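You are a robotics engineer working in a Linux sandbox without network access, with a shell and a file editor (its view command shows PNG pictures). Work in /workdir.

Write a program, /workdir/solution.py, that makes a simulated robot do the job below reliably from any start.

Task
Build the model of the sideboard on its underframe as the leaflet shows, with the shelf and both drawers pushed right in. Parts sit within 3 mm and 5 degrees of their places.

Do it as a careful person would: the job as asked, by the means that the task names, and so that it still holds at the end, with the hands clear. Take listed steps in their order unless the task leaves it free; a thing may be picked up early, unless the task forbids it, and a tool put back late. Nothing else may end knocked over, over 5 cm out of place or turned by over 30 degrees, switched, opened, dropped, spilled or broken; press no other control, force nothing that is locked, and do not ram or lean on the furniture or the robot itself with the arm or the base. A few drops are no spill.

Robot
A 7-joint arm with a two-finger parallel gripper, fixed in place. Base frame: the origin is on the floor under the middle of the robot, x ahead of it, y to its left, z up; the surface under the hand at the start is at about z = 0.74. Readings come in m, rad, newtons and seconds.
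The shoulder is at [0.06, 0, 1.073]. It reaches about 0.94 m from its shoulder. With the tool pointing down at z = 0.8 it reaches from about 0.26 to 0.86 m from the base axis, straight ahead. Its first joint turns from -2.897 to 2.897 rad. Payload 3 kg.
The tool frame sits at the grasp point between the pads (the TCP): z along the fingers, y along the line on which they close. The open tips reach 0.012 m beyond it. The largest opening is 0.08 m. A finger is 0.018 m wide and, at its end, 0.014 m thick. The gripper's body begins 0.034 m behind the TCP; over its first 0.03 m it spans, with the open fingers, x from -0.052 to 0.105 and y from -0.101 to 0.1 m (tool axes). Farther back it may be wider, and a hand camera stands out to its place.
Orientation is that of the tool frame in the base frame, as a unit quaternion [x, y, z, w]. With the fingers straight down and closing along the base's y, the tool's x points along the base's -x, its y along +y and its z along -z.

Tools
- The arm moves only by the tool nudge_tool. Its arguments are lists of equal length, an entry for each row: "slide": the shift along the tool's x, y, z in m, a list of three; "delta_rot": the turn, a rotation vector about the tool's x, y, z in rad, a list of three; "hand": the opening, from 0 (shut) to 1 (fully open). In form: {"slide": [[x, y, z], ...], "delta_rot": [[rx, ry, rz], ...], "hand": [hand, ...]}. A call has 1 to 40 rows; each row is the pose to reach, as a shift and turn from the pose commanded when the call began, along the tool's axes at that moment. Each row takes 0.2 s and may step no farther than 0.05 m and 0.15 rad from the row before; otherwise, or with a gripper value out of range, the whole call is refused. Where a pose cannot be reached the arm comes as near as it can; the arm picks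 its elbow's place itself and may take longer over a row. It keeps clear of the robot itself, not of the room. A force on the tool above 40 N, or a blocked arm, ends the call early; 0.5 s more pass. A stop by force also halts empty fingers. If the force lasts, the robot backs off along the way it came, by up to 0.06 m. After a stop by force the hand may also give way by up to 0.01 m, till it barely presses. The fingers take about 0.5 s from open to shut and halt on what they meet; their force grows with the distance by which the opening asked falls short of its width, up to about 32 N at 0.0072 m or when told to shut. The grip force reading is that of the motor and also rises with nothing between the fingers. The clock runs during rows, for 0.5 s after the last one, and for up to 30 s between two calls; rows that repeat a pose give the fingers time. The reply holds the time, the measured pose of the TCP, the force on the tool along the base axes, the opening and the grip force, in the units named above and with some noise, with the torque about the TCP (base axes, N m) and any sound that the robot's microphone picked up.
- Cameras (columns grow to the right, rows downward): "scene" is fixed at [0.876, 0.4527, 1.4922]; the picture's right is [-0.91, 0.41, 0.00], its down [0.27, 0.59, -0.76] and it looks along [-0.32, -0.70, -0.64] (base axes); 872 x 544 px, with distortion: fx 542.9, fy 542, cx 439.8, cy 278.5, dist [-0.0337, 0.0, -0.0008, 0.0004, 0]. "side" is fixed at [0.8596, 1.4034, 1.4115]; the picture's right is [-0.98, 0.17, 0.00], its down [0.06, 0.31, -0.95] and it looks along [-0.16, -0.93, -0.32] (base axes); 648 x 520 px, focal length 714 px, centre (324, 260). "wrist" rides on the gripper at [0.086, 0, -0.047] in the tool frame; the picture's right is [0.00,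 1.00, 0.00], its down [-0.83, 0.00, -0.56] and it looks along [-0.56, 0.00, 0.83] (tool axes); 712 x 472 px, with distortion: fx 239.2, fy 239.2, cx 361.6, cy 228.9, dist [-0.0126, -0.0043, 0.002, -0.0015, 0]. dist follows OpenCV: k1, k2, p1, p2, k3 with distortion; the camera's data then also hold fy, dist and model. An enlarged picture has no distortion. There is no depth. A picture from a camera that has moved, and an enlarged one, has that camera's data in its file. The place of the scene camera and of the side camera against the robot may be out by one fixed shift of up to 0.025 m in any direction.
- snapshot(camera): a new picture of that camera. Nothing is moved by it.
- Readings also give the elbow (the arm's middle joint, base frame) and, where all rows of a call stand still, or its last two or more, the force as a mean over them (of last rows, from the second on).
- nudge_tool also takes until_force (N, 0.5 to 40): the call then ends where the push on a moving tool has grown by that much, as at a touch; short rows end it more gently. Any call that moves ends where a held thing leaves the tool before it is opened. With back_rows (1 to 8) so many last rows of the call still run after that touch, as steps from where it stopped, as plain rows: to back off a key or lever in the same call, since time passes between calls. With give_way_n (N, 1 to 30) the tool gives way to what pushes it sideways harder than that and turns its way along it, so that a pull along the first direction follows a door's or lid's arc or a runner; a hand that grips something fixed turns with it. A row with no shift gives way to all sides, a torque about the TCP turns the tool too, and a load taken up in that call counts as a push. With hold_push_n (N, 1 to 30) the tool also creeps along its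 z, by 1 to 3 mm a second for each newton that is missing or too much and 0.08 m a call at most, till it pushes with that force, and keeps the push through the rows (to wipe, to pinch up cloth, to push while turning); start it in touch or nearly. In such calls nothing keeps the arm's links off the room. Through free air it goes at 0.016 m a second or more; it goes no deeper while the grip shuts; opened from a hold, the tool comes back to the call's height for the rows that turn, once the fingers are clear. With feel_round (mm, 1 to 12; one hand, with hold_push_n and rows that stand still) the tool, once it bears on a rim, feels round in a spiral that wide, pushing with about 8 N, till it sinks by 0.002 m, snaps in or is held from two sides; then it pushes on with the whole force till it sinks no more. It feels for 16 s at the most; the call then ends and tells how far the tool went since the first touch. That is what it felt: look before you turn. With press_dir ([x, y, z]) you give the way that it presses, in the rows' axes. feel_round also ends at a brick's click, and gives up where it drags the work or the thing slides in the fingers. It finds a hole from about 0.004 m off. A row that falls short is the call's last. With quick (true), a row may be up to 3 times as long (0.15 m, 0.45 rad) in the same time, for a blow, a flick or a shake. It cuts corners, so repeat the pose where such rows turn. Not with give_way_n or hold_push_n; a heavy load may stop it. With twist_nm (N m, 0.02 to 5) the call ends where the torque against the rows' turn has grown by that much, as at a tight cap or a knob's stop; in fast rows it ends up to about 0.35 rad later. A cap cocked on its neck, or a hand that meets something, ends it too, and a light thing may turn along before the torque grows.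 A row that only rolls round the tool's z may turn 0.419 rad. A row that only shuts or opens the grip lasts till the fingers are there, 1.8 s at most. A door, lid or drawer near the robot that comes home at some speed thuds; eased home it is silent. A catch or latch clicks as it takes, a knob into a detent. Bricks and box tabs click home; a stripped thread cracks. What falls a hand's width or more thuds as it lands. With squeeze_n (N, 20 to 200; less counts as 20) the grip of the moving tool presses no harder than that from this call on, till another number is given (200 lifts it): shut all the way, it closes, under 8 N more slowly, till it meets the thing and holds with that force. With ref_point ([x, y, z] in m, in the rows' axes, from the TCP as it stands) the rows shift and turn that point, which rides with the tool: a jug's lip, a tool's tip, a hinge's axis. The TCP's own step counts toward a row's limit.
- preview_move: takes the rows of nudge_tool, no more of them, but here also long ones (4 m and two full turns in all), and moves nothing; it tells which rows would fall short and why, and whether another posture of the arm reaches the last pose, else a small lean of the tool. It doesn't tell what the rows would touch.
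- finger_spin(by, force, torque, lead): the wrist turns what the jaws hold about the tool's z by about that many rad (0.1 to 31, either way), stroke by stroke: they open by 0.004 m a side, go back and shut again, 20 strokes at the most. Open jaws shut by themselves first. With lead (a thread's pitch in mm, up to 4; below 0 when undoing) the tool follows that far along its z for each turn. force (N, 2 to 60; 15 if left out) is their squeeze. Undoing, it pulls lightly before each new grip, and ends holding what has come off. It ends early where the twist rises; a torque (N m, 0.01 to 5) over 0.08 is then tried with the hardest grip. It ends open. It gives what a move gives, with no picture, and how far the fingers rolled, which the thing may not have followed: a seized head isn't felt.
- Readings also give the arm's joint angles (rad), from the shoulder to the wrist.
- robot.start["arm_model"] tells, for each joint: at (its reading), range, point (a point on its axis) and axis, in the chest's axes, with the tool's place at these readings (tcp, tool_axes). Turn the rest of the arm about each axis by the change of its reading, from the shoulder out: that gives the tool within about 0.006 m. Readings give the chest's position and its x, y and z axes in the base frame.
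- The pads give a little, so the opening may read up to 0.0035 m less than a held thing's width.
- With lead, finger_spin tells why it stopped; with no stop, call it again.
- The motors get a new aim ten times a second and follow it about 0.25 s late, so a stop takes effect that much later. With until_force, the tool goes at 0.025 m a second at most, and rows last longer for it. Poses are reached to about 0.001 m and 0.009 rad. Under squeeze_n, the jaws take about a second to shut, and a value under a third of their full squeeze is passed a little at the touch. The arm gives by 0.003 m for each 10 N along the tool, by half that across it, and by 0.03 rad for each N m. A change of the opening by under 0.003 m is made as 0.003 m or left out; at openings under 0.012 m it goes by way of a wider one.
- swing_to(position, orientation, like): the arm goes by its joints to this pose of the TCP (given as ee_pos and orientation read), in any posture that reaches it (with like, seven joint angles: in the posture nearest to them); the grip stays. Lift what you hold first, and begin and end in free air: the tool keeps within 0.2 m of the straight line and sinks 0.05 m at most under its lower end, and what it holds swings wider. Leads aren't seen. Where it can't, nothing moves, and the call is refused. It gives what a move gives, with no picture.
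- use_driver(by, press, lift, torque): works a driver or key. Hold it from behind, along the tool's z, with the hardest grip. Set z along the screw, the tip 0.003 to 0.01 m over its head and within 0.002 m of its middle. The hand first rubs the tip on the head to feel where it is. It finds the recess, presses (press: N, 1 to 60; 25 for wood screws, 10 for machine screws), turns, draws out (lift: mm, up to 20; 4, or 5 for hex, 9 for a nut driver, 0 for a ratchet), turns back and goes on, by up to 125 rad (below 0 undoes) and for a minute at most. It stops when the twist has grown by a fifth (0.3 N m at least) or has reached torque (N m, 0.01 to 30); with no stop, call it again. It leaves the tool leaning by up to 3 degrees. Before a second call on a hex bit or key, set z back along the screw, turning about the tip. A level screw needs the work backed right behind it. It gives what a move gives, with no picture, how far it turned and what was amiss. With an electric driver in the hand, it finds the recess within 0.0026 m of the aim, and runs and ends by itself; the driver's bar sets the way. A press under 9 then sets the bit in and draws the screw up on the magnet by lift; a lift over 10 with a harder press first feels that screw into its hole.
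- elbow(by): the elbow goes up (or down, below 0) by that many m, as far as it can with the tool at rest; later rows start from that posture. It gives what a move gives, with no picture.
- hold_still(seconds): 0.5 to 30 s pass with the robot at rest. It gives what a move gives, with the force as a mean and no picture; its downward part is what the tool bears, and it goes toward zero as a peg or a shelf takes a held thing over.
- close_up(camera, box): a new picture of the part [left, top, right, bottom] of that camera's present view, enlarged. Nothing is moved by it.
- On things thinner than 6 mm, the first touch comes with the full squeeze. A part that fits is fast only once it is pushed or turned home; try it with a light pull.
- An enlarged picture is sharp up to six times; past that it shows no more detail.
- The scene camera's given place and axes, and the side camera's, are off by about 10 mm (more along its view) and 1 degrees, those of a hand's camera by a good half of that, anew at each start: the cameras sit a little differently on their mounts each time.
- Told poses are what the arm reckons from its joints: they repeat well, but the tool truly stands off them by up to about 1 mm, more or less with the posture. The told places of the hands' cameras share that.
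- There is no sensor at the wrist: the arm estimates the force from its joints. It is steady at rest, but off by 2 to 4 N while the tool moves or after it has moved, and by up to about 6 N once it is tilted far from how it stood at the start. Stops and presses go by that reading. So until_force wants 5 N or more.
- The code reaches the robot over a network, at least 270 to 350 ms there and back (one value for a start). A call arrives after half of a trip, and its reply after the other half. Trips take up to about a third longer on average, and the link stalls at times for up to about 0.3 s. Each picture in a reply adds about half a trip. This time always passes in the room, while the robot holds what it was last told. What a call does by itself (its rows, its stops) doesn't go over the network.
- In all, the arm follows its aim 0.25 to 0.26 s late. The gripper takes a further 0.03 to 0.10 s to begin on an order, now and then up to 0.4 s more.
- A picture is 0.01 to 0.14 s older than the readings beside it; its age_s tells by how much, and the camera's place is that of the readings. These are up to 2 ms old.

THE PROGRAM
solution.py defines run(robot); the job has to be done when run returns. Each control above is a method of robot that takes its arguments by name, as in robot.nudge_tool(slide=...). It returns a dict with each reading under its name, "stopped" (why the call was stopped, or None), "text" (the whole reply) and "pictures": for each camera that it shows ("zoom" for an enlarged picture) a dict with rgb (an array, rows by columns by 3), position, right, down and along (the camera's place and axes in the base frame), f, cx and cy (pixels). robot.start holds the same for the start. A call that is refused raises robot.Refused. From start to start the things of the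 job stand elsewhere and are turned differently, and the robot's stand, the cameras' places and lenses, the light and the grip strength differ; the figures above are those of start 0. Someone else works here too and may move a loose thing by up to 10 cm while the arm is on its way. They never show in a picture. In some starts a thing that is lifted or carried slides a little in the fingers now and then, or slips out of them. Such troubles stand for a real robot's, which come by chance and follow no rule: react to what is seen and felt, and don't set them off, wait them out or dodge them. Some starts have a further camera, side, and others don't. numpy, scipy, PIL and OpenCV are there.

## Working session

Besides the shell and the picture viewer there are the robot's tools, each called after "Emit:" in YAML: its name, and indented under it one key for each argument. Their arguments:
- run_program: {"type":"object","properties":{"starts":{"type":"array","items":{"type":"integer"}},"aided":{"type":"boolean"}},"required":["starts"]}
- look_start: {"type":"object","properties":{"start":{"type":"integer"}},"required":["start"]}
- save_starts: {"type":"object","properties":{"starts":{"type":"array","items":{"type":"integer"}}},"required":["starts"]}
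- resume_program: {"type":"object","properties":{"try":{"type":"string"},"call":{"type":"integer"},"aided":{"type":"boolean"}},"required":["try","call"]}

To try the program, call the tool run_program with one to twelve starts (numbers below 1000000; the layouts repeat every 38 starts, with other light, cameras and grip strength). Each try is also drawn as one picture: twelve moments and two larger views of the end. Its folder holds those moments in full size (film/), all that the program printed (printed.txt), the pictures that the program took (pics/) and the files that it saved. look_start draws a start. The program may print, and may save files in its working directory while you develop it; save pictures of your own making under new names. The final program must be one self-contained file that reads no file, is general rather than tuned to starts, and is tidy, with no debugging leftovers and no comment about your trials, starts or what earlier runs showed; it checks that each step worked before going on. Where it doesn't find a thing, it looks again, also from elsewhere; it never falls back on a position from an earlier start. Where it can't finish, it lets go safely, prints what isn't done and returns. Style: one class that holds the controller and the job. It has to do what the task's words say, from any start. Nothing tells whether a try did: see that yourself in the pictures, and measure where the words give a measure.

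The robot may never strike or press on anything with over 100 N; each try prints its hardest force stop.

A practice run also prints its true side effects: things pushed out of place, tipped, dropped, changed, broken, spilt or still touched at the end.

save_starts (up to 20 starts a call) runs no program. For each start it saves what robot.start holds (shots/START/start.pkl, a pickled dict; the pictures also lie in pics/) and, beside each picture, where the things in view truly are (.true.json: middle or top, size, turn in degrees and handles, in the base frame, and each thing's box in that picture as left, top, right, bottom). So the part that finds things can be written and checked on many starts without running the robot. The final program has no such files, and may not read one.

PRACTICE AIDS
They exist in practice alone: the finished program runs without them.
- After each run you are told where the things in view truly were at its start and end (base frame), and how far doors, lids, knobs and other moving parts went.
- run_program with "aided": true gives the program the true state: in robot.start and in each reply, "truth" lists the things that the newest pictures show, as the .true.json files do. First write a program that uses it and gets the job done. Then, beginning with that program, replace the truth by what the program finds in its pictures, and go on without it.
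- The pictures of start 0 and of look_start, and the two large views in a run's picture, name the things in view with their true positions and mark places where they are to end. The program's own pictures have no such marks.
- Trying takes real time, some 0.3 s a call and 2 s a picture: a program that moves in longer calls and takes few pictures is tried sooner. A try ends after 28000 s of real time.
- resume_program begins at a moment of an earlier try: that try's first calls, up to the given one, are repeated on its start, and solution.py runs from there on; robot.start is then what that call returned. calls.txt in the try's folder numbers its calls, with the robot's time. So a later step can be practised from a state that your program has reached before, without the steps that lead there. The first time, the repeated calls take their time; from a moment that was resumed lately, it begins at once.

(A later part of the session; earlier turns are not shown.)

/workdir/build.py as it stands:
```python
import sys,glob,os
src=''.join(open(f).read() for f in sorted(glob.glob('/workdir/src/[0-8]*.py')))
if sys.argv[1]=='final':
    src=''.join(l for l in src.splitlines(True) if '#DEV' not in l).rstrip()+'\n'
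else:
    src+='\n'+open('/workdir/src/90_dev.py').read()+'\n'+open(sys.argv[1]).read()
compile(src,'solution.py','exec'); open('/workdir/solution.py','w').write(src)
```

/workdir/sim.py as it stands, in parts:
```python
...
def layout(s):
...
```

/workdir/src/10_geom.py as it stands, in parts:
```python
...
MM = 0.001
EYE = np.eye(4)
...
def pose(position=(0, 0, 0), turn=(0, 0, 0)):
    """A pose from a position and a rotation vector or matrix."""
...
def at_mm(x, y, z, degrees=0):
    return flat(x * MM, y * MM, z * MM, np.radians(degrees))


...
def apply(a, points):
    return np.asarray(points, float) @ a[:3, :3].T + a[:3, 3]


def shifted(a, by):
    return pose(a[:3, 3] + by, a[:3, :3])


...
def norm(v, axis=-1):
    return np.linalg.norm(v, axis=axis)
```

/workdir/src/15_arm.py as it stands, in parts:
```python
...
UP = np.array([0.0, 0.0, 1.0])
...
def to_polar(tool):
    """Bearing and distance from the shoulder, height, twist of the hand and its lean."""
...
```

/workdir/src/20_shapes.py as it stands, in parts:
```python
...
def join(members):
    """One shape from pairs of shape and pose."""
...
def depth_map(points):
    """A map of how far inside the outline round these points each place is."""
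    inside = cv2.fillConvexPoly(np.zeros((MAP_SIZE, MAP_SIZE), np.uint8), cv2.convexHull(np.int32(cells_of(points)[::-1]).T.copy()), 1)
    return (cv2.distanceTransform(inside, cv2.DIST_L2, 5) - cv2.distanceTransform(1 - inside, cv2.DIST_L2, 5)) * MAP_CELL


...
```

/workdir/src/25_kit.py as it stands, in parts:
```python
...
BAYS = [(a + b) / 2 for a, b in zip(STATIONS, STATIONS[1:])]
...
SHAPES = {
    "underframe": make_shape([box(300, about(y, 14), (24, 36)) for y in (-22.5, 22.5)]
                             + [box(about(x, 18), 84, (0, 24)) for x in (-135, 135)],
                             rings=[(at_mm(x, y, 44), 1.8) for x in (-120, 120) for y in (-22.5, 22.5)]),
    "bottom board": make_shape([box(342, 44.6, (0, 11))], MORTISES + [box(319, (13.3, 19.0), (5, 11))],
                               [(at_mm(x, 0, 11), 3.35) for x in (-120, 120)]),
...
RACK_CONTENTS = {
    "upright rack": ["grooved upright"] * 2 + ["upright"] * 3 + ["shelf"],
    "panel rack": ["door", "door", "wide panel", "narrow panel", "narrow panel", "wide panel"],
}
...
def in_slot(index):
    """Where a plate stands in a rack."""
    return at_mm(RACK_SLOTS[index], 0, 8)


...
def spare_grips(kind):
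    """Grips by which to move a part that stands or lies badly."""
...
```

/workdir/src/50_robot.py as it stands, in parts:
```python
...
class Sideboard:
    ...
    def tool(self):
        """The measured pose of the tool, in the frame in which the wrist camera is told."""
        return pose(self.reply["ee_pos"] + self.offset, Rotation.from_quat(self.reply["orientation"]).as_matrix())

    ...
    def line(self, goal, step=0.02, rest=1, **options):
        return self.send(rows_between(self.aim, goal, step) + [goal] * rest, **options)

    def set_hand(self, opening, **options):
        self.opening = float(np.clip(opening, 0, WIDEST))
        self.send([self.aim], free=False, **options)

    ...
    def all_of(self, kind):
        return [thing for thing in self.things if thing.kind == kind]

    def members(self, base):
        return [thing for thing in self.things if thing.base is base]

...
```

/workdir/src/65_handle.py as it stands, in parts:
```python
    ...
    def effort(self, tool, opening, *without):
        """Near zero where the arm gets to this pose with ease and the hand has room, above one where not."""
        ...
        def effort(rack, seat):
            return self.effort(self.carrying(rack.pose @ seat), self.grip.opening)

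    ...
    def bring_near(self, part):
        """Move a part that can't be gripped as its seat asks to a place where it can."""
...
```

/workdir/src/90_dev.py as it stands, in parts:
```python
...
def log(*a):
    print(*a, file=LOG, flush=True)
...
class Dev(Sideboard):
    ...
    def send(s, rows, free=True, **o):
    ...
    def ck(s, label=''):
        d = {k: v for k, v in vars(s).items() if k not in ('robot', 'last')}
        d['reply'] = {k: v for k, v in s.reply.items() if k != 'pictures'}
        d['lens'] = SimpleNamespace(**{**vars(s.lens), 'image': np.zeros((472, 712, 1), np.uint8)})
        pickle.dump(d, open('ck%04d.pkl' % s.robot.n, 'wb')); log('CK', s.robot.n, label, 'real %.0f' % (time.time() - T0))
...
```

```bash
cd /workdir; grep "NOTE\|CK" runs/035_start27/log.txt | cut -c1-220; cat runs/035_start27/printed.txt | tail; ls runs/035_start27/pics | grep zoom | grep png
```

```text
CK 20 surveyed real 71
NOTE seek bottom board 0.91 [228.47 441.98 740.02 | -1.4 -2.0 2337.8] w4244
CK 79 boards real 262
NOTE seek door 0.97 [568.65 325.32 743.43 | 1464.6 1012.5 -1485.8] w722
CK 97 lying real 325
NOTE near effort 0.09 [-9.80 0.00 76.00 | 2221.4 0.0 2221.4] [ 0.49  0.54  0.75  0.72 -0.    0.01]
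NOTE down lies [ 0.38  0.52  0.75  1.63 -0.    0.  ] effort 0.12 then 0.12 [78.76 -162.36 -0.51 | -0.3 1.5 821.2]
NOTE near effort 0.12 [-12.70 0.00 76.00 | 0.0 2356.2 0.0] [ 0.38  0.52  0.76 -1.52  0.78  0.04]
NOTE down stands [ 0.41  0.51  0.82  1.07  0.69 -0.37] effort 0.03 then 0.08 [78.76 -162.36 -0.51 | 0.6 1.6 1868.4]
NOTE mode 0 tool x [-0.06 -0.7  -0.71] z [ 0.06  0.7  -0.71]
NOTE TR held {'centre': [0.532, 0.219, 0.787], 'tilt': 180, 'foot_top_z': [0.74, 0.834]} thought [0.5309, 0.2208, 0.7874]
NOTE TR opened {'centre': [0.537, 0.273, 0.742], 'tilt': 90, 'foot_top_z': [0.74, 0.745]} thought [0.5309, 0.2208, 0.7874]
NOTE TR waited {'centre': [0.537, 0.273, 0.742], 'tilt': 90, 'foot_top_z': [0.74, 0.745]} thought [0.5309, 0.2208, 0.7874]
NOTE TR up {'centre': [0.537, 0.273, 0.742], 'tilt': 90, 'foot_top_z': [0.74, 0.745]} thought [0.5309, 0.2208, 0.7874]
NOTE TR up {'centre': [0.537, 0.273, 0.742], 'tilt': 90, 'foot_top_z': [0.74, 0.745]} thought [0.5309, 0.2208, 0.7874]
NOTE TR up {'centre': [0.537, 0.273, 0.742], 'tilt': 90, 'foot_top_z': [0.74, 0.745]} thought [0.5309, 0.2208, 0.7874]
NOTE seek door 0.95 [540.13 320.65 743.39 | 1136.9 -1234.4 1142.5] w738
CK 148 lying real 463
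NOTE near effort 0.10 [9.80 0.00 76.00 | -0.0 -1570.8 -0.0] [ 0.48  0.53  0.75  1.   -0.01  0.01]
NOTE down lies [ 0.38  0.52  0.75  1.63 -0.   -0.  ] effort 0.13 then 0.12 [78.76 -162.36 -0.51 | -0.3 1.5 821.2]
NOTE near effort 0.12 [12.70 0.00 76.00 | -2902.5 0.0 1202.2] [ 0.38  0.52  0.76 -1.52  0.78  0.04]
NOTE down stands [0.43 0.53 0.82 2.63 0.39 0.69] effort 0.10 then 0.03 [78.76 -162.36 -0.51 | -0.6 1.4 297.6]
NOTE mode 0 tool x [ 0.7  -0.06 -0.71] z [-0.71  0.06 -0.7 ]
NOTE TR held {'centre': [0.532, 0.22, 0.787], 'tilt': 0, 'foot_top_z': [0.74, 0.834]} thought [0.5308, 0.2205, 0.7875]
NOTE TR opened {'centre': [0.532, 0.22, 0.787], 'tilt': 0, 'foot_top_z': [0.74, 0.834]} thought [0.5308, 0.2205, 0.7875]
NOTE TR waited {'centre': [0.532, 0.22, 0.787], 'tilt': 0, 'foot_top_z': [0.74, 0.834]} thought [0.5308, 0.2205, 0.7875]
NOTE TR up {'centre': [0.532, 0.22, 0.787], 'tilt': 0, 'foot_top_z': [0.74, 0.834]} thought [0.5308, 0.2205, 0.7875]
NOTE TR up {'centre': [0.532, 0.22, 0.787], 'tilt': 0, 'foot_top_z': [0.74, 0.834]} thought [0.5308, 0.2205, 0.7875]
NOTE TR up {'centre': [0.532, 0.22, 0.787], 'tilt': 0, 'foot_top_z': [0.74, 0.834]} thought [0.5308, 0.2205, 0.7875]
NOTE seek door 0.77 [531.46 221.30 739.84 | 1.8 -1.1 -76.3] w688
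NOTE stands
NOTE seek door 0.93 [575.02 323.45 743.03 | 916.9 -1368.8 916.8] w796
CK 215 lying real 700
NOTE near effort 0.10 [9.80 0.00 76.00 | -0.0 -1570.8 -0.0] [0.48 0.55 0.75 0.7  0.   0.  ]
NOTE down lies [ 0.38  0.52  0.75  1.63  0.   -0.  ] effort 0.12 then 0.12 [78.76 -162.36 -0.51 | -0.3 1.5 821.2]
NOTE near effort 0.12 [12.70 0.00 76.00 | -2902.5 0.0 1202.2] [ 0.38  0.52  0.76 -1.52  0.78  0.04]
NOTE down stands [0.43 0.53 0.82 2.63 0.38 0.69] effort 0.10 then 0.03 [78.76 -162.36 -0.51 | -0.6 1.4 297.6]
NOTE mode 0 tool x [ 0.7  -0.07 -0.71] z [-0.7   0.06 -0.71]
NOTE TR held {'centre': [0.533, 0.22, 0.787], 'tilt': 180, 'foot_top_z': [0.74, 0.834]} thought [0.5311, 0.2205, 0.7877]
NOTE TR opened {'centre': [0.533, 0.22, 0.787], 'tilt': 180, 'foot_top_z': [0.74, 0.834]} thought [0.5311, 0.2205, 0.7877]
NOTE TR waited {'centre': [0.533, 0.22, 0.787], 'tilt': 180, 'foot_top_z': [0.74, 0.834]} thought [0.5311, 0.2205, 0.7877]
NOTE TR up {'centre': [0.533, 0.22, 0.787], 'tilt': 180, 'foot_top_z': [0.74, 0.834]} thought [0.5311, 0.2205, 0.7877]
NOTE TR up {'centre': [0.533, 0.22, 0.787], 'tilt': 180, 'foot_top_z': [0.74, 0.834]} thought [0.5311, 0.2205, 0.7877]
NOTE TR up {'centre': [0.533, 0.22, 0.787], 'tilt': 180, 'foot_top_z': [0.74, 0.834]} thought [0.5311, 0.2205, 0.7877]
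103_zoom.png
159_zoom.png
164_zoom.png
212_zoom.png
217_zoom.png
287_zoom.png
292_zoom.png
```

```bash
cd /workdir; cat > x/stand2.py <<'EOF'
def tr(s, part, label):
    r=s.robot.snapshot(camera='scene').get('truth',[])
    T=r.get('things',[]) if isinstance(r,dict) else r
    c=apply(part.pose,SHAPES[part.kind].hull.mean(0))
    T=[t for t in T if 'door' in t['name']]
    t=min(T,key=lambda t:norm(np.subtract(t['centre'],c))) if T else None
    log('NOTE TR',label,t and {k:t[k] for k in t if k in('centre','tilt','foot_top_z','turn')},'thought',c.round(4).tolist())
    return t
class Done(Exception): pass
def release(s,mode):
    part=s.held; part.pose=s.tool()@s.hold; s.held=None
    if mode==1: s.set_hand(s.grip.width-3.3*MM); s.send([s.aim]*2,free=False)
    if mode==2: s.line(shifted(s.aim,-UP*1.2*MM),0.6*MM,free=False)
    if mode==3: s.set_hand(s.grip.width-3.3*MM); s.set_hand(s.grip.width+0.2*MM); s.send([s.aim]*2,free=False)
    s.set_hand(s.grip.opening)
    t=tr(s,part,'mode %d'%mode); s.held=part
    return t['tilt']!=90
class Exp(Dev):
    def best_slot(s): return None
    def let_go(s,base=None,seat=None,away=UP*0.07):
        stands=abs((s.tool()@s.hold)[2,2])>0.9 and base is None
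        if not stands: return super().let_go(base,seat,away)
        s.ck('held'); raise Done
def trials(s):
    for mode in MODES:
        if not release(s,mode): break
        s.set_hand(0); home=shifted(s.aim,UP*1.2*MM*(mode==2))
        s.line(shifted(home,UP*4*MM),free=False); s.line(home,0.9*MM,free=False)
MODES=[3,3,3,1,1,1,2,2,2,0,0,0]
def main(s):
    s.__class__=Exp
    if not s.held:
        door=[d for d in s.all_of('door') if d.base is None][0]
        try:
            for _ in range(3): s.bring_near(door)
        except Done: pass
    trials(s)
EOF
python3 build.py x/stand2.py
```

```text
(no output)
```

Emit:
resume_program:
  try: "035_start27"
  call: 97
  aided: true

```text
start 27: the program ran to its end; ended at 281 s after 37 calls; force stops 0; side effects: none; picture: runs/036_start27/film.png
truly, at the start (base frame, m): model underframe middle [0.518, 0.4, 0.762], turned 158.0 degrees; bottom board middle [0.208, 0.487, 0.746], turned -46.0 degrees; top board middle [0.162, 0.384, 0.746], turned -40.0 degrees; bottom board middle [0.537, 0.167, 0.746], turned 134.0 degrees; top board middle [0.435, 0.136, 0.746], turned -49.0 degrees; upright middle [0.226, 0.711, 0.801], turned -117.0 degrees; upright middle [0.242, 0.743, 0.801], turned -117.0 degrees; grooved upright middle [0.195, 0.649, 0.801], turned -117.0 degrees; grooved upright middle [0.21, 0.68, 0.801], turned -117.0 degrees; upright middle [0.258, 0.774, 0.801], turned -117.0 degrees; wide back panel middle [0.777, 0.168, 0.795], turned -33.0 degrees; narrow back panel middle [0.796, 0.198, 0.795], turned -33.0 degrees; narrow back panel middle [0.815, 0.227, 0.795], turned -33.0 degrees; wide back panel middle [0.834, 0.257, 0.795], turned -33.0 degrees; striped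 model door middle [0.74, 0.109, 0.795], turned -33.0 degrees; striped model door middle [0.758, 0.139, 0.795], turned -33.0 degrees
truly, at the end (base frame, m): model underframe middle [0.519, 0.4, 0.762], turned 158.0 degrees; bottom board middle [0.511, 0.379, 0.781], turned -22.0 degrees; top board middle [0.162, 0.384, 0.746], turned -40.0 degrees; bottom board middle [0.528, 0.421, 0.781], turned 158.0 degrees; top board middle [0.435, 0.136, 0.746], turned -49.0 degrees; upright middle [0.226, 0.711, 0.801], turned -117.0 degrees; upright middle [0.242, 0.743, 0.801], turned -117.0 degrees; grooved upright middle [0.195, 0.649, 0.801], turned -117.0 degrees; grooved upright middle [0.21, 0.68, 0.801], turned -117.0 degrees; upright middle [0.258, 0.774, 0.801], turned -117.0 degrees; wide back panel middle [0.777, 0.168, 0.795], turned -33.0 degrees; narrow back panel middle [0.796, 0.198, 0.795], turned -33.0 degrees; narrow back panel middle [0.815, 0.227, 0.795], turned -33.0 degrees; wide back panel middle [0.834, 0.257, 0.795], turned -33.0 degrees; striped model door middle [0.537, 0.273, 0.742], turned 175.0 degrees; striped model door middle [0.758, 0.139, 0.795], turned -33.0 degrees
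```

```bash
cd /workdir; d=$(ls -d runs/036*); echo $d; grep "NOTE\|CK" $d/log.txt | cut -c1-220; tail -32 $d/log.txt | cut -c1-150; cat $d/printed.txt | tail
```

```text
runs/036_start27
NOTE near effort 0.09 [-9.80 0.00 76.00 | 2221.4 0.0 2221.4] [ 0.49  0.54  0.75  0.72 -0.    0.01]
NOTE down lies [ 0.38  0.52  0.75  1.63 -0.    0.  ] effort 0.13 then 0.12 [78.76 -162.36 -0.51 | -0.3 1.5 821.2]
NOTE near effort 0.12 [-12.70 0.00 76.00 | 0.0 2356.2 0.0] [ 0.38  0.52  0.76 -1.52  0.78  0.04]
NOTE down stands [ 0.41  0.51  0.82  1.07  0.69 -0.38] effort 0.03 then 0.08 [78.76 -162.36 -0.51 | 0.6 1.6 1868.4]
CK 129 held real 313
NOTE TR mode 3 {'centre': [0.537, 0.273, 0.742], 'tilt': 90, 'foot_top_z': [0.74, 0.745]} thought [0.5309, 0.2207, 0.7874]
 114 t244 send n6  err [0.01 0.02 -0.12 | -5.0 1.1 -0.4] F[-0.3, -0.6, -1.0] q0.2,0.4,0.2,2.3,-0.2,0.5,-1.5 w80.0  
NOTE near effort 0.12 [-12.70 0.00 76.00 | 0.0 2356.2 0.0] [ 0.38  0.52  0.76 -1.52  0.78  0.04]
     plan cost 0.4 0 0
 116 t252 send n29  err [-0.28 0.18 0.07 | -2.8 -2.8 -0.4] F[-0.5, -3.2, -0.6] q0.1,0.5,0.1,2.1,0.9,1.0,0.6 w80.0  
 117 look f239 off [0.57 0.09 0.05 | -0.1 0.4 -0.7]
     locate door sup 0.99 n88 d [1.41 0.40 0.12 | -0.2 -0.1 2.0]
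 118 t254 send n5  err [-0.03 0.01 0.22 | -0.9 -1.5 -0.5] F[-0.3, -2.6, 0.4] q0.1,0.6,0.1,2.1,0.9,0.9,0.6 w80.0  
 119 t256 send n2 {'until_force': 9} err [0.07 -0.09 0.42 | -0.9 -1.5 -0.5] F[-0.1, -2.9, 0.0] q0.1,0.7,0.1,2.1,0.9,0.9,0.6 w80.0  
 120 t258 send n6  err [0.27 -0.29 0.62 | -0.9 -1.5 -0.5] F[-0.4, -3.9, 3.2] q0.1,0.7,0.1,2.1,0.9,0.9,0.6 w80.0  
 121 t259 send n2  err [0.17 -0.09 0.10 | -0.9 -1.5 -0.5] F[0.5, -3.7, 0.4] q0.1,0.7,0.1,2.1,0.9,0.9,0.6 w80.0  
 122 t260 send n1  err [0.27 0.01 0.10 | -1.3 -2.2 0.5] F[0.42, -3.69, 0.32] q0.1,0.7,0.1,2.1,0.9,0.9,0.6 w75.8  
 123 t262 send n6  err [-0.23 0.31 -0.10 | -1.3 -2.2 0.5] F[0.0, -3.1, -2.3] q0.1,0.5,0.1,2.1,0.9,1.0,0.6 w75.8 [45.16 -129.13 51.93 | 584.2 1490.8 -5
 124 look f239 off [0.08 0.09 0.15 | -0.6 0.3 1.0]
     kept 0.99 w744 [-0.18 0.67 0.19 | 0.9 -0.8 -1.2]
     hold sup 0.99 w743 d(tool) [-0.18 0.67 0.19 | 0.9 -0.8 -1.2] doubt [0.09 0.08 0.05 1.12 1.77 1.19]
NOTE down stands [ 0.41  0.51  0.82  1.07  0.69 -0.38] effort 0.03 then 0.08 [78.76 -162.36 -0.51 | 0.6 1.6 1868.4]
     plan cost 1.1 0 0
 125 t270 send n25  err [-0.09 -0.14 0.14 | 0.5 0.7 -0.4] F[2.1, -3.1, -0.5] q-0.2,0.3,0.5,2.4,1.3,0.6,-2.4 w75.8 [78.72 -162.47 39.93 | 1.5 2.0 1868.
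 126 look f239 off [0.10 -0.28 -0.02 | 1.0 -0.3 -0.3]
     kept 0.93 w708 [-0.17 -0.05 -0.05 | -1.1 -0.7 0.8]
     hold sup 0.93 w708 d(tool) [-0.17 -0.05 -0.05 | -1.1 -0.7 0.8] doubt [0.09 0.08 0.05 1.14 1.77 1.2 ]
 127 t272 send n3  err [0.06 -0.26 0.09 | 1.4 1.9 -0.2] F[2.1, -3.7, -1.1] q-0.1,0.4,0.4,2.3,1.4,0.6,-2.5 w75.8 [78.75 -162.53 11.90 | 3.2 2.7 1868.2]
 128 t273 send n4 {'until_force': 10} err [0.06 0.04 0.39 | 3.1 0.0 0.5] F[1.5, -2.3, -1.0] q-0.1,0.4,0.4,2.3,1.4,0.6,-2.5 w75.8 [78.71 -162.08 3.23 |
 129 t275 send n5  err [0.06 0.14 0.39 | 2.7 3.2 0.3] F[1.4, -2.6, 0.7] q-0.1,0.4,0.4,2.3,1.4,0.6,-2.5 w75.8 [78.46 -162.11 -0.08 | 5.3 3.1 1868.7] 
CK 129 held real 313
 130 t276 send n1  err [-0.04 0.04 0.39 | 2.7 3.2 0.3] F[1.29, -2.87, -0.12] q-0.1,0.4,0.4,2.3,1.4,0.6,-2.5 w76.0  
 131 t278 send n1  err [-0.04 0.14 0.39 | 2.7 3.2 0.3] F[1.06, -2.89, -0.7] q-0.1,0.4,0.4,2.3,1.4,0.6,-2.5 w77.0  
       {'heard': 'thud'}
 132 t279 send n2  err [-0.04 0.14 0.39 | 2.7 3.2 0.3] F[1.06, -2.9, -0.71] q-0.1,0.4,0.4,2.3,1.4,0.6,-2.5 w77.0  
 133 t280 send n1  err [-0.04 0.14 0.39 | 2.7 3.2 0.3] F[1.06, -2.9, -0.74] q-0.1,0.4,0.4,2.3,1.4,0.6,-2.5 w80.0  
NOTE TR mode 3 {'centre': [0.537, 0.273, 0.742], 'tilt': 90, 'foot_top_z': [0.74, 0.745]} thought [0.5309, 0.2207, 0.7874]
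END real 322
```

```bash
cd /workdir; python3 -c "
import cv2,numpy as np
ims=[cv2.resize(cv2.imread(f'runs/035_start27/pics/{n}_zoom.png'),(700,436)) for n in (159,164,212,217)]
cv2.imwrite('/tmp/m.png',np.vstack([np.hstack(ims[:2]),np.hstack(ims[2:])]))"
```

```text
(no output)
```

View /tmp/m.png

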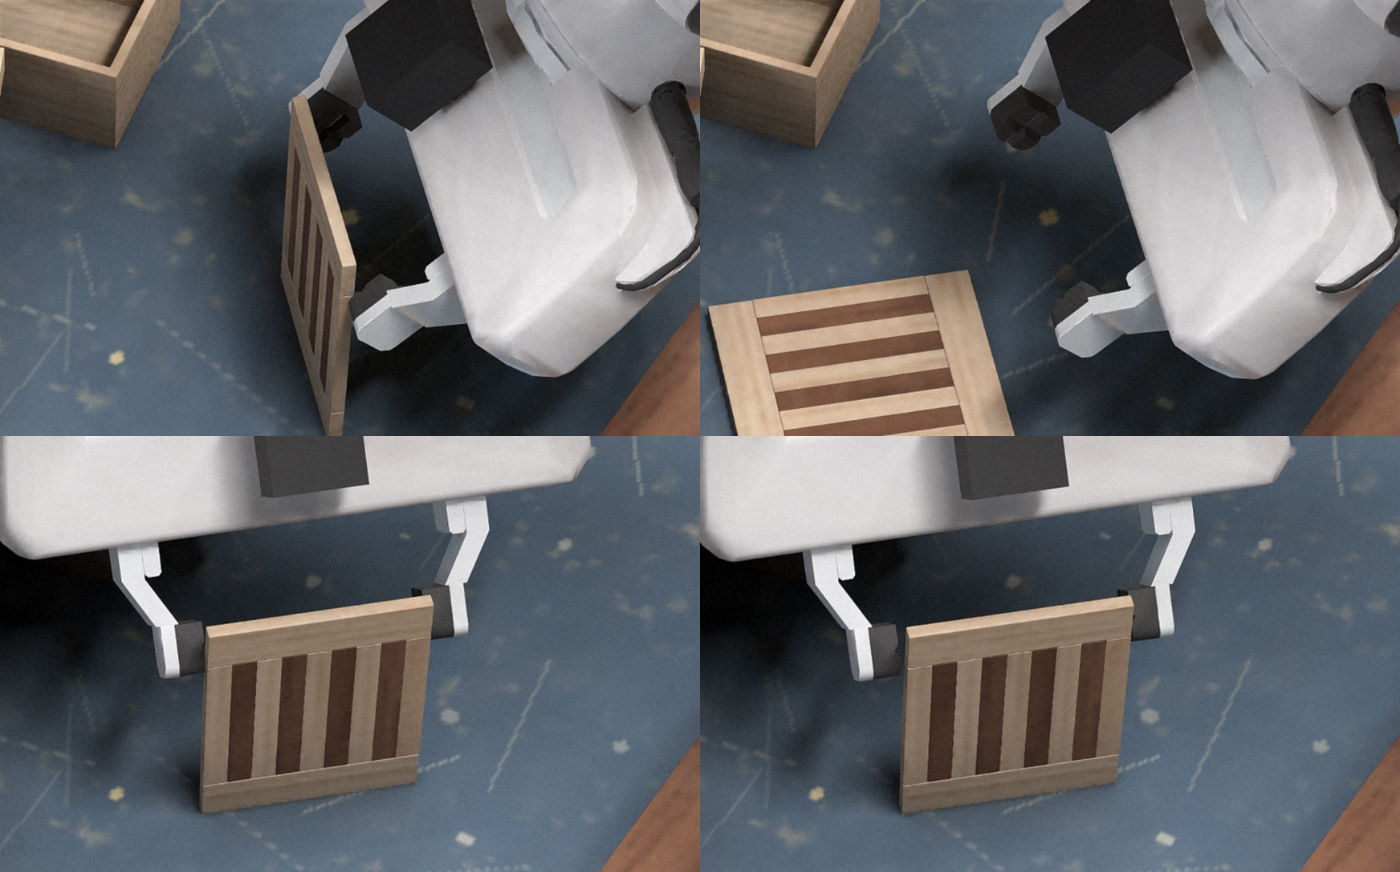

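```bash
cd /workdir; ls runs/036_start27/; ls runs/036_start27/pics | head -20
```

```text
calls.txt
ck0129.pkl
film
film.png
fit0099.jpg
fit0106.jpg
fit0109.jpg
fit0117.jpg
fit0124.jpg
fit0126.jpg
log.txt
pics
printed.txt
solution.py
121_wrist.json
121_wrist.png
124_wrist.json
124_wrist.png
131_wrist.json
131_wrist.png
135_wrist.json
135_wrist.png
144_wrist.json
144_wrist.png
152_wrist.json
152_wrist.png
154_wrist.json
154_wrist.png
163_scene.json
163_scene.png
```

View /workdir/runs/036_start27/fit0126.jpg

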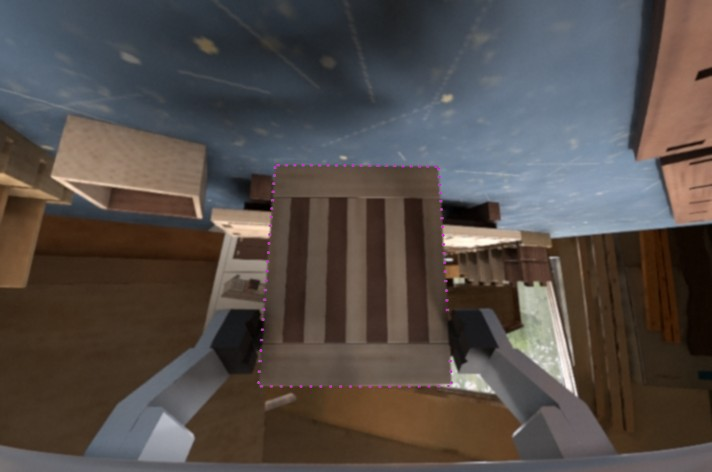

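```bash
cd /workdir; cat > x/slots.py <<'EOF'
exec(open('sim.py').read().split("class Refused")[0])
log=lambda *a:None
for n in range(38):
    j=layout(n); j.failed_grips=[]; out=[]
    if j.ground.shape[-1]==2: j.ground=depth_map(j.ground[:,0])
    order=[('bottom board',)*2,('grooved upright',)*2,('upright',)*3,('wide panel','narrow panel','narrow panel','wide panel'),('door',)*2,('top board',)*2,('shelf',)]
    order=[k for o in order for k in o]
    seats=[at_mm(0,22.5,36),at_mm(0,-22.5,36)]+[at_mm(x,0,36.5) for x in (0,78,-78,-163,163)]+[at_mm(x,38.65,41,90) for x in BAYS]+[at_mm(x,-38.65,41,90) for x in BAYS[::3]]+[at_mm(0,22.5,133),at_mm(0,-22.5,133),EYE]
    for step,(k,seat) in enumerate(zip(order,seats)):
        part=min((p for p in j.all_of(k) if p.base is not j.model),key=lambda p:to_polar(p.pose)[1])
        part.base=None; j.held=part
        if step in (2,4,7,11,15):
            res=[]
            for grips in ([g for g in spare_grips(k) if abs(g.pose[2,2])<0.1 and g.pose[2,0]>0.9 and g.pose[2,3]>60],[g for g in spare_grips(k) if abs(g.pose[2,2]+.707)<0.02 and g.pose[2,0]<-.6 and g.width>.02]):
                racks=[(r,in_slot(i)) for r in j.things if r.kind in RACK_CONTENTS and ('upright' not in k or r.kind=='upright rack') for i in range(6) if all(norm((o.seat-in_slot(i))[:3,3])>0.01 for o in j.members(r))]
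                res.append(min(j.effort(r.pose@s@g.pose,g.opening) for r,s in racks for g in grips))
            out.append('%d: %4.1f %4.1f'%(step,*np.minimum(res,9.9)))
        j.held=None; part.base=j.model; part.seat=seat; part.pose=j.model.pose@seat
    print('%2d'%n,' | '.join(out),flush=True)
EOF
python3 x/slots.py
```

```text
Traceback (most recent call last):
  File "/workdir/x/slots.py", line 16, in <module>
    res.append(min(j.effort(r.pose@s@g.pose,g.opening) for r,s in racks for g in grips))
               ~~~^^^^^^^^^^^^^^^^^^^^^^^^^^^^^^^^^^^^^^^^^^^^^^^^^^^^^^^^^^^^^^^^^^^^^
ValueError: min() iterable argument is empty
```

```bash
cd /workdir; sed -i 's/g.pose\[2,3\]>60\]/g.pose[2,3]>.06]/' x/slots.py; python3 x/slots.py
```

```text
 0 2:  1.8  0.0 | 4:  1.4  0.0 | 7:  1.7  0.0 | 11:  1.7  0.0 | 15:  3.4  0.0
 1 2:  1.2  0.0 | 4:  1.2  0.0 | 7:  1.3  0.0 | 11:  1.3  0.0 | 15:  1.4  0.0
 2 2:  1.3  0.0 | 4:  1.2  0.0 | 7:  1.3  0.0 | 11:  1.3  0.0 | 15:  1.4  0.0
 3 2:  0.5  0.0 | 4:  0.5  0.0 | 7:  0.6  0.0 | 11:  0.6  0.0 | 15:  0.6  0.0
 4 2:  1.6  0.0 | 4:  1.4  0.0 | 7:  1.6  0.0 | 11:  1.6  0.0 | 15:  1.6  0.0
 5 2:  1.3  0.0 | 4:  1.3  0.0 | 7:  1.4  0.0 | 11:  1.3  0.0 | 15:  1.3  0.0
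 6 2:  1.3  0.0 | 4:  1.2  0.0 | 7:  1.3  0.0 | 11:  1.3  0.0 | 15:  1.4  0.0
 7 2:  1.4  0.0 | 4:  1.4  0.0 | 7:  1.5  0.0 | 11:  1.5  0.0 | 15:  1.5  0.0
 8 2:  1.4  0.0 | 4:  1.4  0.0 | 7:  1.5  0.0 | 11:  1.5  0.0 | 15:  1.5  0.0
 9 2:  2.1  0.1 | 4:  1.7  0.0 | 7:  5.0  0.0 | 11:  2.7  0.0 | 15:  2.6  0.1
10 2:  1.4  0.0 | 4:  1.4  0.0 | 7:  4.9  0.0 | 11:  0.5  0.0 | 15:  0.5  0.0
11 2:  0.2  0.0 | 4:  0.2  0.0 | 7:  0.3  0.0 | 11:  0.3  0.0 | 15:  0.3  0.0
12 2:  2.1  0.1 | 4:  1.8  0.0 | 7:  2.1  0.0 | 11:  2.1  0.0 | 15:  2.1  0.0
13 2:  2.2  0.2 | 4:  2.0  0.0 | 7:  2.2  0.1 | 11:  0.5  0.0 | 15:  0.5  0.0
14 2:  1.5  0.0 | 4:  1.3  0.0 | 7:  1.5  0.0 | 11:  1.5  0.0 | 15:  1.5  0.0
15 2:  1.8  0.0 | 4:  1.5  0.0 | 7:  1.7  0.0 | 11:  1.7  0.0 | 15:  1.9  0.0
16 2:  1.1  0.0 | 4:  1.1  0.0 | 7:  1.2  0.0 | 11:  1.2  0.0 | 15:  1.2  0.0
17 2:  1.2  0.0 | 4:  1.1  0.0 | 7:  1.3  0.0 | 11:  1.3  0.0 | 15:  1.3  0.0
18 2:  1.3  0.0 | 4:  1.2  0.0 | 7:  1.4  0.0 | 11:  1.4  0.0 | 15:  1.4  0.0
19 2:  2.5  0.4 | 4:  2.2  0.2 | 7:  2.5  0.1 | 11:  1.5  0.0 | 15:  1.5  0.0
20 2:  1.4  0.0 | 4:  1.3  0.0 | 7:  1.4  0.0 | 11:  1.4  0.0 | 15:  1.4  0.0
21 2:  1.0  0.0 | 4:  0.9  0.0 | 7:  1.1  0.0 | 11:  1.0  0.0 | 15:  1.0  0.0
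22 2:  1.7  0.0 | 4:  1.6  0.0 | 7:  1.8  0.0 | 11:  1.5  0.0 | 15:  1.4  0.0
23 2:  1.6  0.0 | 4:  1.4  0.0 | 7:  1.6  0.0 | 11:  1.6  0.0 | 15:  1.6  0.0
24 2:  1.4  0.0 | 4:  1.2  0.0 | 7:  1.4  0.0 | 11:  1.4  0.0 | 15:  1.4  0.0
25 2:  1.9  0.0 | 4:  1.7  0.0 | 7:  1.9  0.0 | 11:  1.2  0.0 | 15:  1.2  0.0
26 2:  1.0  0.0 | 4:  0.9  0.0 | 7:  1.0  0.0 | 11:  1.0  0.0 | 15:  1.1  0.0
27 2:  2.1  0.1 | 4:  1.8  0.0 | 7:  2.0  0.0 | 11:  1.4  0.0 | 15:  1.4  0.0
28 2:  2.0  0.0 | 4:  1.8  0.0 | 7:  2.0  0.0 | 11:  1.0  0.0 | 15:  1.0  0.0
29 2:  0.7  0.0 | 4:  0.7  0.0 | 7:  0.8  0.0 | 11:  0.8  0.0 | 15:  0.8  0.0
30 2:  0.9  0.0 | 4:  0.8  0.0 | 7:  1.0  0.0 | 11:  1.0  0.0 | 15:  1.0  0.0
31 2:  0.9  0.0 | 4:  0.8  0.0 | 7:  1.0  0.0 | 11:  1.0  0.0 | 15:  1.0  0.0
32 2:  1.3  0.0 | 4:  1.2  0.0 | 7:  1.4  0.0 | 11:  1.4  0.0 | 15:  1.4  0.0
33 2:  2.2  0.2 | 4:  2.1  0.1 | 7:  2.3  0.1 | 11:  1.6  0.0 | 15:  1.5  0.0
34 2:  0.7  0.0 | 4:  0.7  0.0 | 7:  0.8  0.0 | 11:  0.8  0.0 | 15:  0.8  0.0
35 2:  1.0  0.0 | 4:  0.8  0.0 | 7:  1.0  0.0 | 11:  1.0  0.0 | 15:  1.0  0.0
36 2:  0.3  0.0 | 4:  0.3  0.0 | 7:  0.4  0.0 | 11:  0.4  0.0 | 15:  0.5  0.0
37 2:  0.6  0.0 | 4:  0.6  0.0 | 7:  0.7  0.0 | 11:  0.7  0.0 | 15:  0.7  0.0
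```

```bash
cd /workdir; for f in runs/03[01]_start*/log.txt; do awk -v f=$f '/NOTE near/{n=$0; c=0} /MOUNT/{n=""} n&&/locate .* rack|TAP|LEFT|STUCK|NOTE down|seek|changed|limit/{if(c==0)print f, substr(n,1,70); c++; if(c<7)print "     ", substr($0,1,110)}' $f; done | grep -A6 "2356\|2902\|1202" | head -70
```

```text
runs/031_start18/log.txt NOTE near effort 1.47 [-12.70 0.00 76.00 | 0.0 2356.2 0.0] [-0.25  0.4
           locate upright rack sup 0.97 n229 d [1.53 -0.02 -0.15 | -0.1 0.4 0.7]
           TAP wide panel rim 22.0 at 0.0 0.0 left -2.8
           LEFT 0.1
runs/031_start18/log.txt NOTE near effort 0.09 [-12.70 0.00 47.00 | 0.0 2356.2 0.0] [ 0.64  0.5
           locate upright rack sup 0.85 n378 d [1.32 0.17 0.18 | -0.4 1.0 -0.6]
           TAP narrow panel rim 22.0 at 0.0 0.0 left -2.9
           LEFT 0.8
runs/031_start18/log.txt NOTE near effort 4.69 [9.80 0.00 76.00 | -2221.4 0.0 2221.4] [-0.57  0
       323 t735 send n9 {'until_force': 6} err [0.03 -0.50 11.15 | -1.1 3.7 1.1] F[-0.3, -2.4, -0.4] q-0.5,1.2,-0.1,
             {'stopped in row 7': "the force on the tool changed by as much as was asked; the commanded pose now lie
--
runs/031_start18/log.txt NOTE near effort 18.15 [12.70 0.00 76.00 | -2902.5 0.0 1202.2] [-0.33 
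      NOTE STUCK the hand has no room to take the narrow panel
runs/031_start18/log.txt NOTE near effort 0.82 [0.00 0.00 88.00 | 3114.7 -0.0 410.1] [-0.52  0.
           locate panel rack sup 0.86 n545 d [-1.13 0.20 -0.31 | 3.8 1.1 -0.3]
           locate panel rack sup 0.66 n463 d [0.64 0.80 0.15 | -1.7 1.2 -1.5]
           TAP wide panel rim 22.0 at 0.0 0.0 left -2.9
           LEFT 0.4
--
runs/031_start26/log.txt NOTE near effort 1.48 [-11.70 0.00 106.30 | 0.0 2356.2 0.0] [ 0.46  0.
      NOTE seek upright 0.61 [549.90 239.95 783.25 | -1632.6 768.8 1701.1]
      NOTE seek upright 0.65 [543.42 248.11 783.09 | -1583.7 799.3 1733.5]
runs/031_start26/log.txt NOTE near effort 5.51 [-11.70 0.00 106.30 | 0.0 2356.2 0.0] [ 0.47  0.
       296 t758 send n9 {'until_force': 6} err [0.33 0.15 8.42 | -2.8 0.0 -4.5] F[2.3, -1.0, 1.2] q0.6,0.4,-0.1,2.3,
             {'stopped in row 7': "the force on the tool changed by as much as was asked; the commanded pose now lie
      NOTE seek upright 0.65 [554.37 250.48 783.55 | -1692.1 766.9 1708.2]
      NOTE seek upright 0.55 [486.14 250.97 782.98 | -529.4 1489.1 562.0]
      NOTE STUCK the upright was not found again
runs/031_start26/log.txt NOTE near effort 0.11 [9.80 0.00 76.00 | -0.0 -1570.8 -0.0] [-0.    0.
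--
runs/031_start26/log.txt NOTE near effort 0.09 [-12.70 0.00 47.00 | 0.0 2356.2 0.0] [ 0.27  0.5
           locate upright rack sup 0.74 n527 d [1.96 -0.23 0.90 | 0.7 -0.7 0.1]
           TAP narrow panel rim 22.0 at 0.0 0.0 left -2.9
           LEFT 0.6
runs/031_start26/log.txt NOTE near effort 2.91 [-9.80 0.00 76.00 | 0.0 1570.8 0.0] [ 0.21  0.77
       497 t1226 send n9 {'until_force': 6} err [-0.35 -0.13 6.30 | 1.2 1.6 4.3] F[2.6, 1.5, 1.6] q0.6,1.1,-0.6,1.2,
             {'stopped in row 8': "the force on the tool changed by as much as was asked; the commanded pose now lie
--
runs/031_start26/log.txt NOTE near effort 0.09 [-12.70 0.00 76.00 | 0.0 2356.2 0.0] [ 1.45  0.6
           locate upright rack sup 0.95 n232 d [1.63 0.19 0.45 | 0.3 1.8 1.3]
           TAP wide panel rim 22.0 at 0.0 0.0 left -2.8
           LEFT 0.5
runs/031_start26/log.txt NOTE near effort 0.40 [-9.80 0.00 76.00 | 0.0 1570.8 0.0] [ 0.93  0.4 
       657 t1573 send n6 {'until_force': 7} err [0.41 0.16 9.06 | 3.3 -3.5 4.7] F[1.4, 0.7, 1.4] q0.9,0.8,0.6,1.9,-0
             {'stopped in row 5': "the force on the tool changed by as much as was asked; the commanded pose now lie
--
runs/031_start26/log.txt NOTE near effort 0.08 [-12.70 0.00 76.00 | 0.0 2356.2 0.0] [ 1.45  0.6
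           locate panel rack sup 0.95 n223 d [0.92 1.18 0.04 | 0.6 -1.9 -0.9]
           TAP door rim 22.0 at 0.0 0.0 left -2.6
           LEFT 0.4
runs/031_start26/log.txt NOTE near effort 3.06 [-35.00 0.00 18.50 | 0.0 3141.6 0.0] [ 0.71  0.4
       783 t1850 send n9 {'until_force': 6} err [0.24 -0.24 10.48 | -1.8 -0.8 -2.5] F[0.8, 0.7, 0.4] q0.7,0.4,0.0,2.
             {'stopped in row 7': "the force on the tool changed by as much as was asked; the commanded pose now lie
--
runs/031_start28/log.txt NOTE near effort 0.27 [11.70 0.00 106.30 | -2902.5 0.0 1202.2] [ 0.13 
           locate upright rack sup 0.91 n214 d [2.84 -0.86 -0.66 | 0.3 1.0 -0.2]
           TAP grooved upright rim 22.0 at 0.0 0.0 left -3.1
           LEFT 0.1
runs/031_start28/log.txt NOTE near effort 1.61 [11.70 0.00 106.30 | -2902.5 0.0 1202.2] [-1.1  
       173 t407 send n10 {'until_force': 6} err [0.02 0.34 8.43 | 2.0 -0.0 -1.3] F[1.3, 1.7, 2.0] q-0.6,0.4,-0.4,2.5
             {'stopped in row 8': "the force on the tool changed by as much as was asked; the commanded pose now lie
      NOTE seek upright 0.54 [364.54 -383.50 795.39 | 529.4 -1458.8 300.2]
      NOTE seek upright 0.61 [424.89 -224.77 740.40 | -93.1 -30.7 -2448.7]
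runs/031_start28/log.txt NOTE near effort 0.12 [11.70 0.00 106.30 | -2902.5 0.0 1202.2] [-1.12 
      NOTE seek upright 0.57 [274.63 -443.03 782.18 | -1797.2 -499.7 -1947.1]
      NOTE seek upright 0.63 [424.25 -225.24 740.26 | -105.5 -33.8 -2446.2]
runs/031_start28/log.txt NOTE near effort 0.13 [-11.70 0.00 106.30 | 0.0 2356.2 0.0] [-1.12  0.
      NOTE seek upright 0.61 [364.14 -385.36 782.25 | 1887.7 523.0 -1879.2]
      NOTE seek upright 0.78 [431.15 -220.15 740.30 | 0.6 -3.4 692.5]
```

```bash
cd /workdir; for f in runs/031_start*/log.txt; do awk -v f=$f '/NOTE near/{n=($0~/2356|2902/)?$0:""; c=0; m=0} n&&/MOUNT/{m++} m>1{n=""} n&&/locate|TAP|LEFT|STUCK|NOTE down|seek|changed by|limit|LOST|measure |SITS|MISS/&&!/true/{if(c==0)printf "\n%s %s: ", substr(f,15,2), substr(n,11,30); c++; if(c<11){s=$0; gsub(/^ +/,"",s); gsub(/ n[0-9]+ d.*/,"",s); printf "%s; ", substr(s,1,34)}}' $f; done | sed 's/locate /L /g; s/ sup / /g; s/measure /m /g; s/NOTE //g' | cut -c1-330; diff <(sed -n '/def best_slot/,/def spare_grip/p' old/src_031*/65_handle.py 2>/dev/null | head -0) /dev/null; ls old
```

```text
18 effort 1.47 [-12.70 0.00 76.00: L wide panel 0.98; L upright rack 0.97; TAP wide panel rim 22.0 at 0.0 0.0; LEFT 0.1; L upright rack 0.73; m wide panel 0.63; L underframe 0.77; TAP wide panel rim 92.0 at 0.0 0.0; TAP wide panel rim 6.0 at 0.0 0.0 ; LEFT 0.5; 
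18 effort 0.09 [-12.70 0.00 47.00: L narrow panel 0.98; L upright rack 0.85; TAP narrow panel rim 22.0 at 0.0 0; LEFT 0.8; L upright rack 0.78; m narrow panel 0.52; L underframe 0.71; TAP narrow panel rim 92.0 at 0.0 0; TAP narrow panel rim 92.0 at 1.3 0; TAP narrow panel rim 92.0 at 0.0 1; 
18 effort 18.15 [12.70 0.00 76.00: STUCK the hand has no room to; 
26 effort 1.48 [-11.70 0.00 106.3: L upright 0.54; L upright 0.54; seek upright 0.61 [549.90 239; seek upright 0.65 [543.42 248; 
26 effort 5.51 [-11.70 0.00 106.3: 296 t758 send n9 {'until_force': 6; {'stopped in row 7': "the force on; seek upright 0.65 [554.37 250; seek upright 0.55 [486.14 250; STUCK the upright was not fou; L panel rack 0.77; m wide panel 0.60; LOST forced wide panel at [320. -7; seek wide panel 0.93 [630.31 ; 
26 effort 0.09 [-12.70 0.00 47.00: L narrow panel 0.98; L upright rack 0.74; TAP narrow panel rim 22.0 at 0.0 0; LEFT 0.6; L upright rack 0.76; m narrow panel 0.41; L underframe 0.87; TAP narrow panel rim 92.0 at 0.0 0; TAP narrow panel rim 6.0 at 0.0 0.; LEFT 0.5; 
26 effort 0.09 [-12.70 0.00 76.00: L wide panel 0.94; L upright rack 0.95; TAP wide panel rim 22.0 at 0.0 0.0; LEFT 0.5; L upright rack 0.77; m wide panel 0.59; L underframe 0.80; TAP wide panel rim 92.0 at 0.0 0.0; TAP wide panel rim 6.0 at 0.0 0.0 ; LEFT 0.4; 
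26 effort 0.08 [-12.70 0.00 76.00: L door 0.93; L panel rack 0.95; TAP door rim 22.0 at 0.0 0.0 left ; LEFT 0.4; L panel rack 0.78; m door 0.71; L underframe 0.72; TAP door rim 92.0 at 0.0 0.0 left ; TAP door rim 6.0 at 0.0 0.0 left -; LEFT 0.7; 
28 effort 0.27 [11.70 0.00 106.30: L grooved upright 0.93; L upright rack 0.91; TAP grooved upright rim 22.0 at 0.; LEFT 0.1; L upright rack 0.63; m grooved upright 0.70; L underframe 0.96; TAP grooved upright rim 10.5 at 0.; LEFT 0.5; L underframe 0.90; 
28 effort 1.61 [11.70 0.00 106.30: 173 t407 send n10 {'until_force': ; {'stopped in row 8': "the force on; seek upright 0.54 [364.54 -38; seek upright 0.61 [424.89 -22; L upright 0.53; L upright 0.52; seek upright 0.61 [490.38 -30; seek upright 0.61 [273.52 -44; 
28 effort 0.12 [11.70 0.00 106.30: L upright 0.59; 
28 effort 0.12 [11.70 0.00 106.30: L upright 0.58; 
28 effort 0.12 [11.70 0.00 106.30: L upright 0.63; 
28 effort 0.12 [11.70 0.00 106.30: L upright 0.59; 
28 effort 0.12 [11.70 0.00 106.30: L upright 0.61; 
28 effort 0.12 [11.70 0.00 106.30: L upright 0.59; 
28 effort 0.12 [11.70 0.00 106.30: L upright 0.55; L upright 0.55; seek upright 0.57 [274.63 -44; seek upright 0.63 [424.25 -22; L upright 0.49; L upright 0.49; seek upright 0.61 [491.60 -30; seek upright 0.59 [273.91 -44; 
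28 effort 0.13 [-11.70 0.00 106.3: L upright 0.55; L upright 0.56; seek upright 0.61 [364.14 -38; seek upright 0.78 [431.15 -22; L upright 0.70; L underframe 0.47; L underframe 0.89; TAP upright rim 10.5 at 0.0 0.0 le; LEFT 0.5; L underframe 0.81; 
28 effort 11.41 [12.70 0.00 76.00: STUCK the hand has no room to; L panel rack 0.60; m narrow panel 0.71; LOST forced narrow panel at [258. ; seek narrow panel 0.89 [381.8; 
28 effort 0.07 [-12.70 0.00 76.00: L narrow panel 0.96; L upright rack 0.97; TAP narrow panel rim 22.0 at 0.0 0; LEFT 0.3; L upright rack 0.71; m narrow panel 0.77; L underframe 0.82; TAP narrow panel rim 92.0 at 0.0 0; TAP narrow panel rim 6.0 at 0.0 0.; LEFT 0.3; 
30 effort 0.35 [11.70 0.00 106.30: L grooved upright 0.90; 82 t186 send n1  err [0.35 -0.20 1; {'stopped in row 1': 'the force on; 
30 effort 0.74 [11.70 0.00 106.30: L grooved upright 0.90; L upright rack 0.97; TAP grooved upright rim 22.0 at 0.; LEFT 0.1; L upright rack 0.61; m grooved upright 0.68; L underframe 0.94; TAP grooved upright rim 10.5 at 0.; LEFT 0.6; L underframe 0.86; 
30 effort 9.54 [12.70 0.00 76.00 : STUCK the hand has no room to; L panel rack 0.71; m narrow panel 0.61; L underframe 0.83; TAP narrow panel rim 92.0 at 0.0 0; TAP narrow panel rim 6.0 at 0.0 0.; LEFT -0.0; L underframe 0.86; m narrow panel 0.89; SITS narrow panel off 0.4 0.89; 
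30 effort 0.33 [12.70 0.00 76.00 : L wide panel 0.45; L wide panel 0.46; seek wide panel 0.89 [50.15 6; 
30 effort 0.07 [12.70 0.00 47.00 : L wide panel 0.14; L wide panel 0.18; seek wide panel 0.89 [23.78 7; 
30 effort 0.15 [12.70 0.00 47.00 : L wide panel 0.99; L upright rack 0.80; TAP wide panel rim 22.0 at 0.0 0.0; LEFT 0.2; L upright rack 0.77; m wide panel 0.57; L underframe 0.85; TAP wide panel rim 92.0 at 0.0 0.0; TAP wide panel rim 6.0 at 0.0 0.0 ; LEFT 0.3; 
32 effort 0.10 [-11.70 0.00 106.3: L upright 0.88; L upright rack 0.98; TAP upright rim 22.0 at 0.0 0.0 le; LEFT 0.2; L upright rack 0.76; m upright 0.65; L underframe 0.90; TAP upright rim 10.5 at 0.0 0.0 le; LEFT 0.0; L underframe 0.85; 
33 effort 0.36 [11.70 0.00 106.30: L upright 0.91; L upright rack 0.97; TAP upright rim 22.0 at 0.0 0.0 le; LEFT 0.6; L upright rack 0.77; m upright 0.77; L underframe 0.87; TAP upright rim 10.5 at 0.0 0.0 le; LEFT 0.1; L underframe 0.83; 
33 effort 4.30 [12.70 0.00 47.00 : 905 t1892 send n9 {'until_force': ; {'stopped in row 7': "the force on; seek door 0.91 [389.48 -491.5; 
34 effort 0.06 [-11.70 0.00 106.3: L grooved upright 0.83; L upright rack 0.96; TAP grooved upright rim 22.0 at 0.; LEFT 0.3; L upright rack 0.65; m grooved upright 0.65; L underframe 0.93; TAP grooved upright rim 10.5 at 0.; LEFT -0.1; L underframe 0.86; 
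34 effort 0.09 [12.70 0.00 47.00 : L door 0.99; L panel rack 0.90; TAP door rim 22.0 at 0.0 0.0 left ; LEFT 0.3; L panel rack 0.80; m door 0.57; L underframe 0.80; TAP door rim 92.0 at 0.0 0.0 left ; TAP door rim 6.0 at 0.0 0.0 left -; LEFT 0.3; 
36 effort 5.30 [-12.70 0.00 76.00: STUCK the hand has no room to; L panel rack 0.77; m wide panel 0.74; LOST forced wide panel at [266. 22; seek wide panel 0.85 [712.60 ; 
37 effort 2.62 [11.70 0.00 106.30: 80 t190 send n9 {'until_force': 6}; {'stopped in row 6': "the force on; 81 t192 send n10 {'hold_push_n': 7; {'stopped in row 9': 'the force on; seek grooved upright 0.88 [26; 
37 effort 0.80 [11.70 0.00 106.30: L grooved upright 0.89; L upright rack 0.99; TAP grooved upright rim 22.0 at 0.; LEFT 0.1; L upright rack 0.72; m grooved upright 0.66; L underframe 0.87; TAP grooved upright rim 10.5 at 0.; LEFT -0.4; L underframe 0.85; 
37 effort 0.10 [-12.70 0.00 76.00: L wide panel 0.99; L upright rack 0.98; TAP wide panel rim 22.0 at 0.0 0.0; LEFT 0.2; L upright rack 0.71; m wide panel 0.62; L underframe 0.75; TAP wide panel rim 92.0 at 0.0 0.0; TAP wide panel rim 6.0 at 0.0 0.0 ; LEFT 0.0; 
7/ effort 0.33 [11.70 0.00 106.30: L grooved upright 0.91; L upright rack 0.94; TAP grooved upright rim 22.0 at 0.; LEFT 0.2; 142 t316 send n17  err [-9.22 -1.2; 143 t319 send n15  err [-9.22 -2.5; 144 t323 send n14  err [-9.02 -4.3; 145 t327 send n14  err [-9.32 -5.0; 146 t330 send n13  err [-10.02 -6.; L upright rack 0.79; 
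calan.py
calan2.py
dim2.py
dim3.py
lib0.py
main0.py
p_survey.py
reach.py
src_026
src_027
src_030
src_031
src_032
src_032b
src_033a
src_a
st.py
tr.py
```

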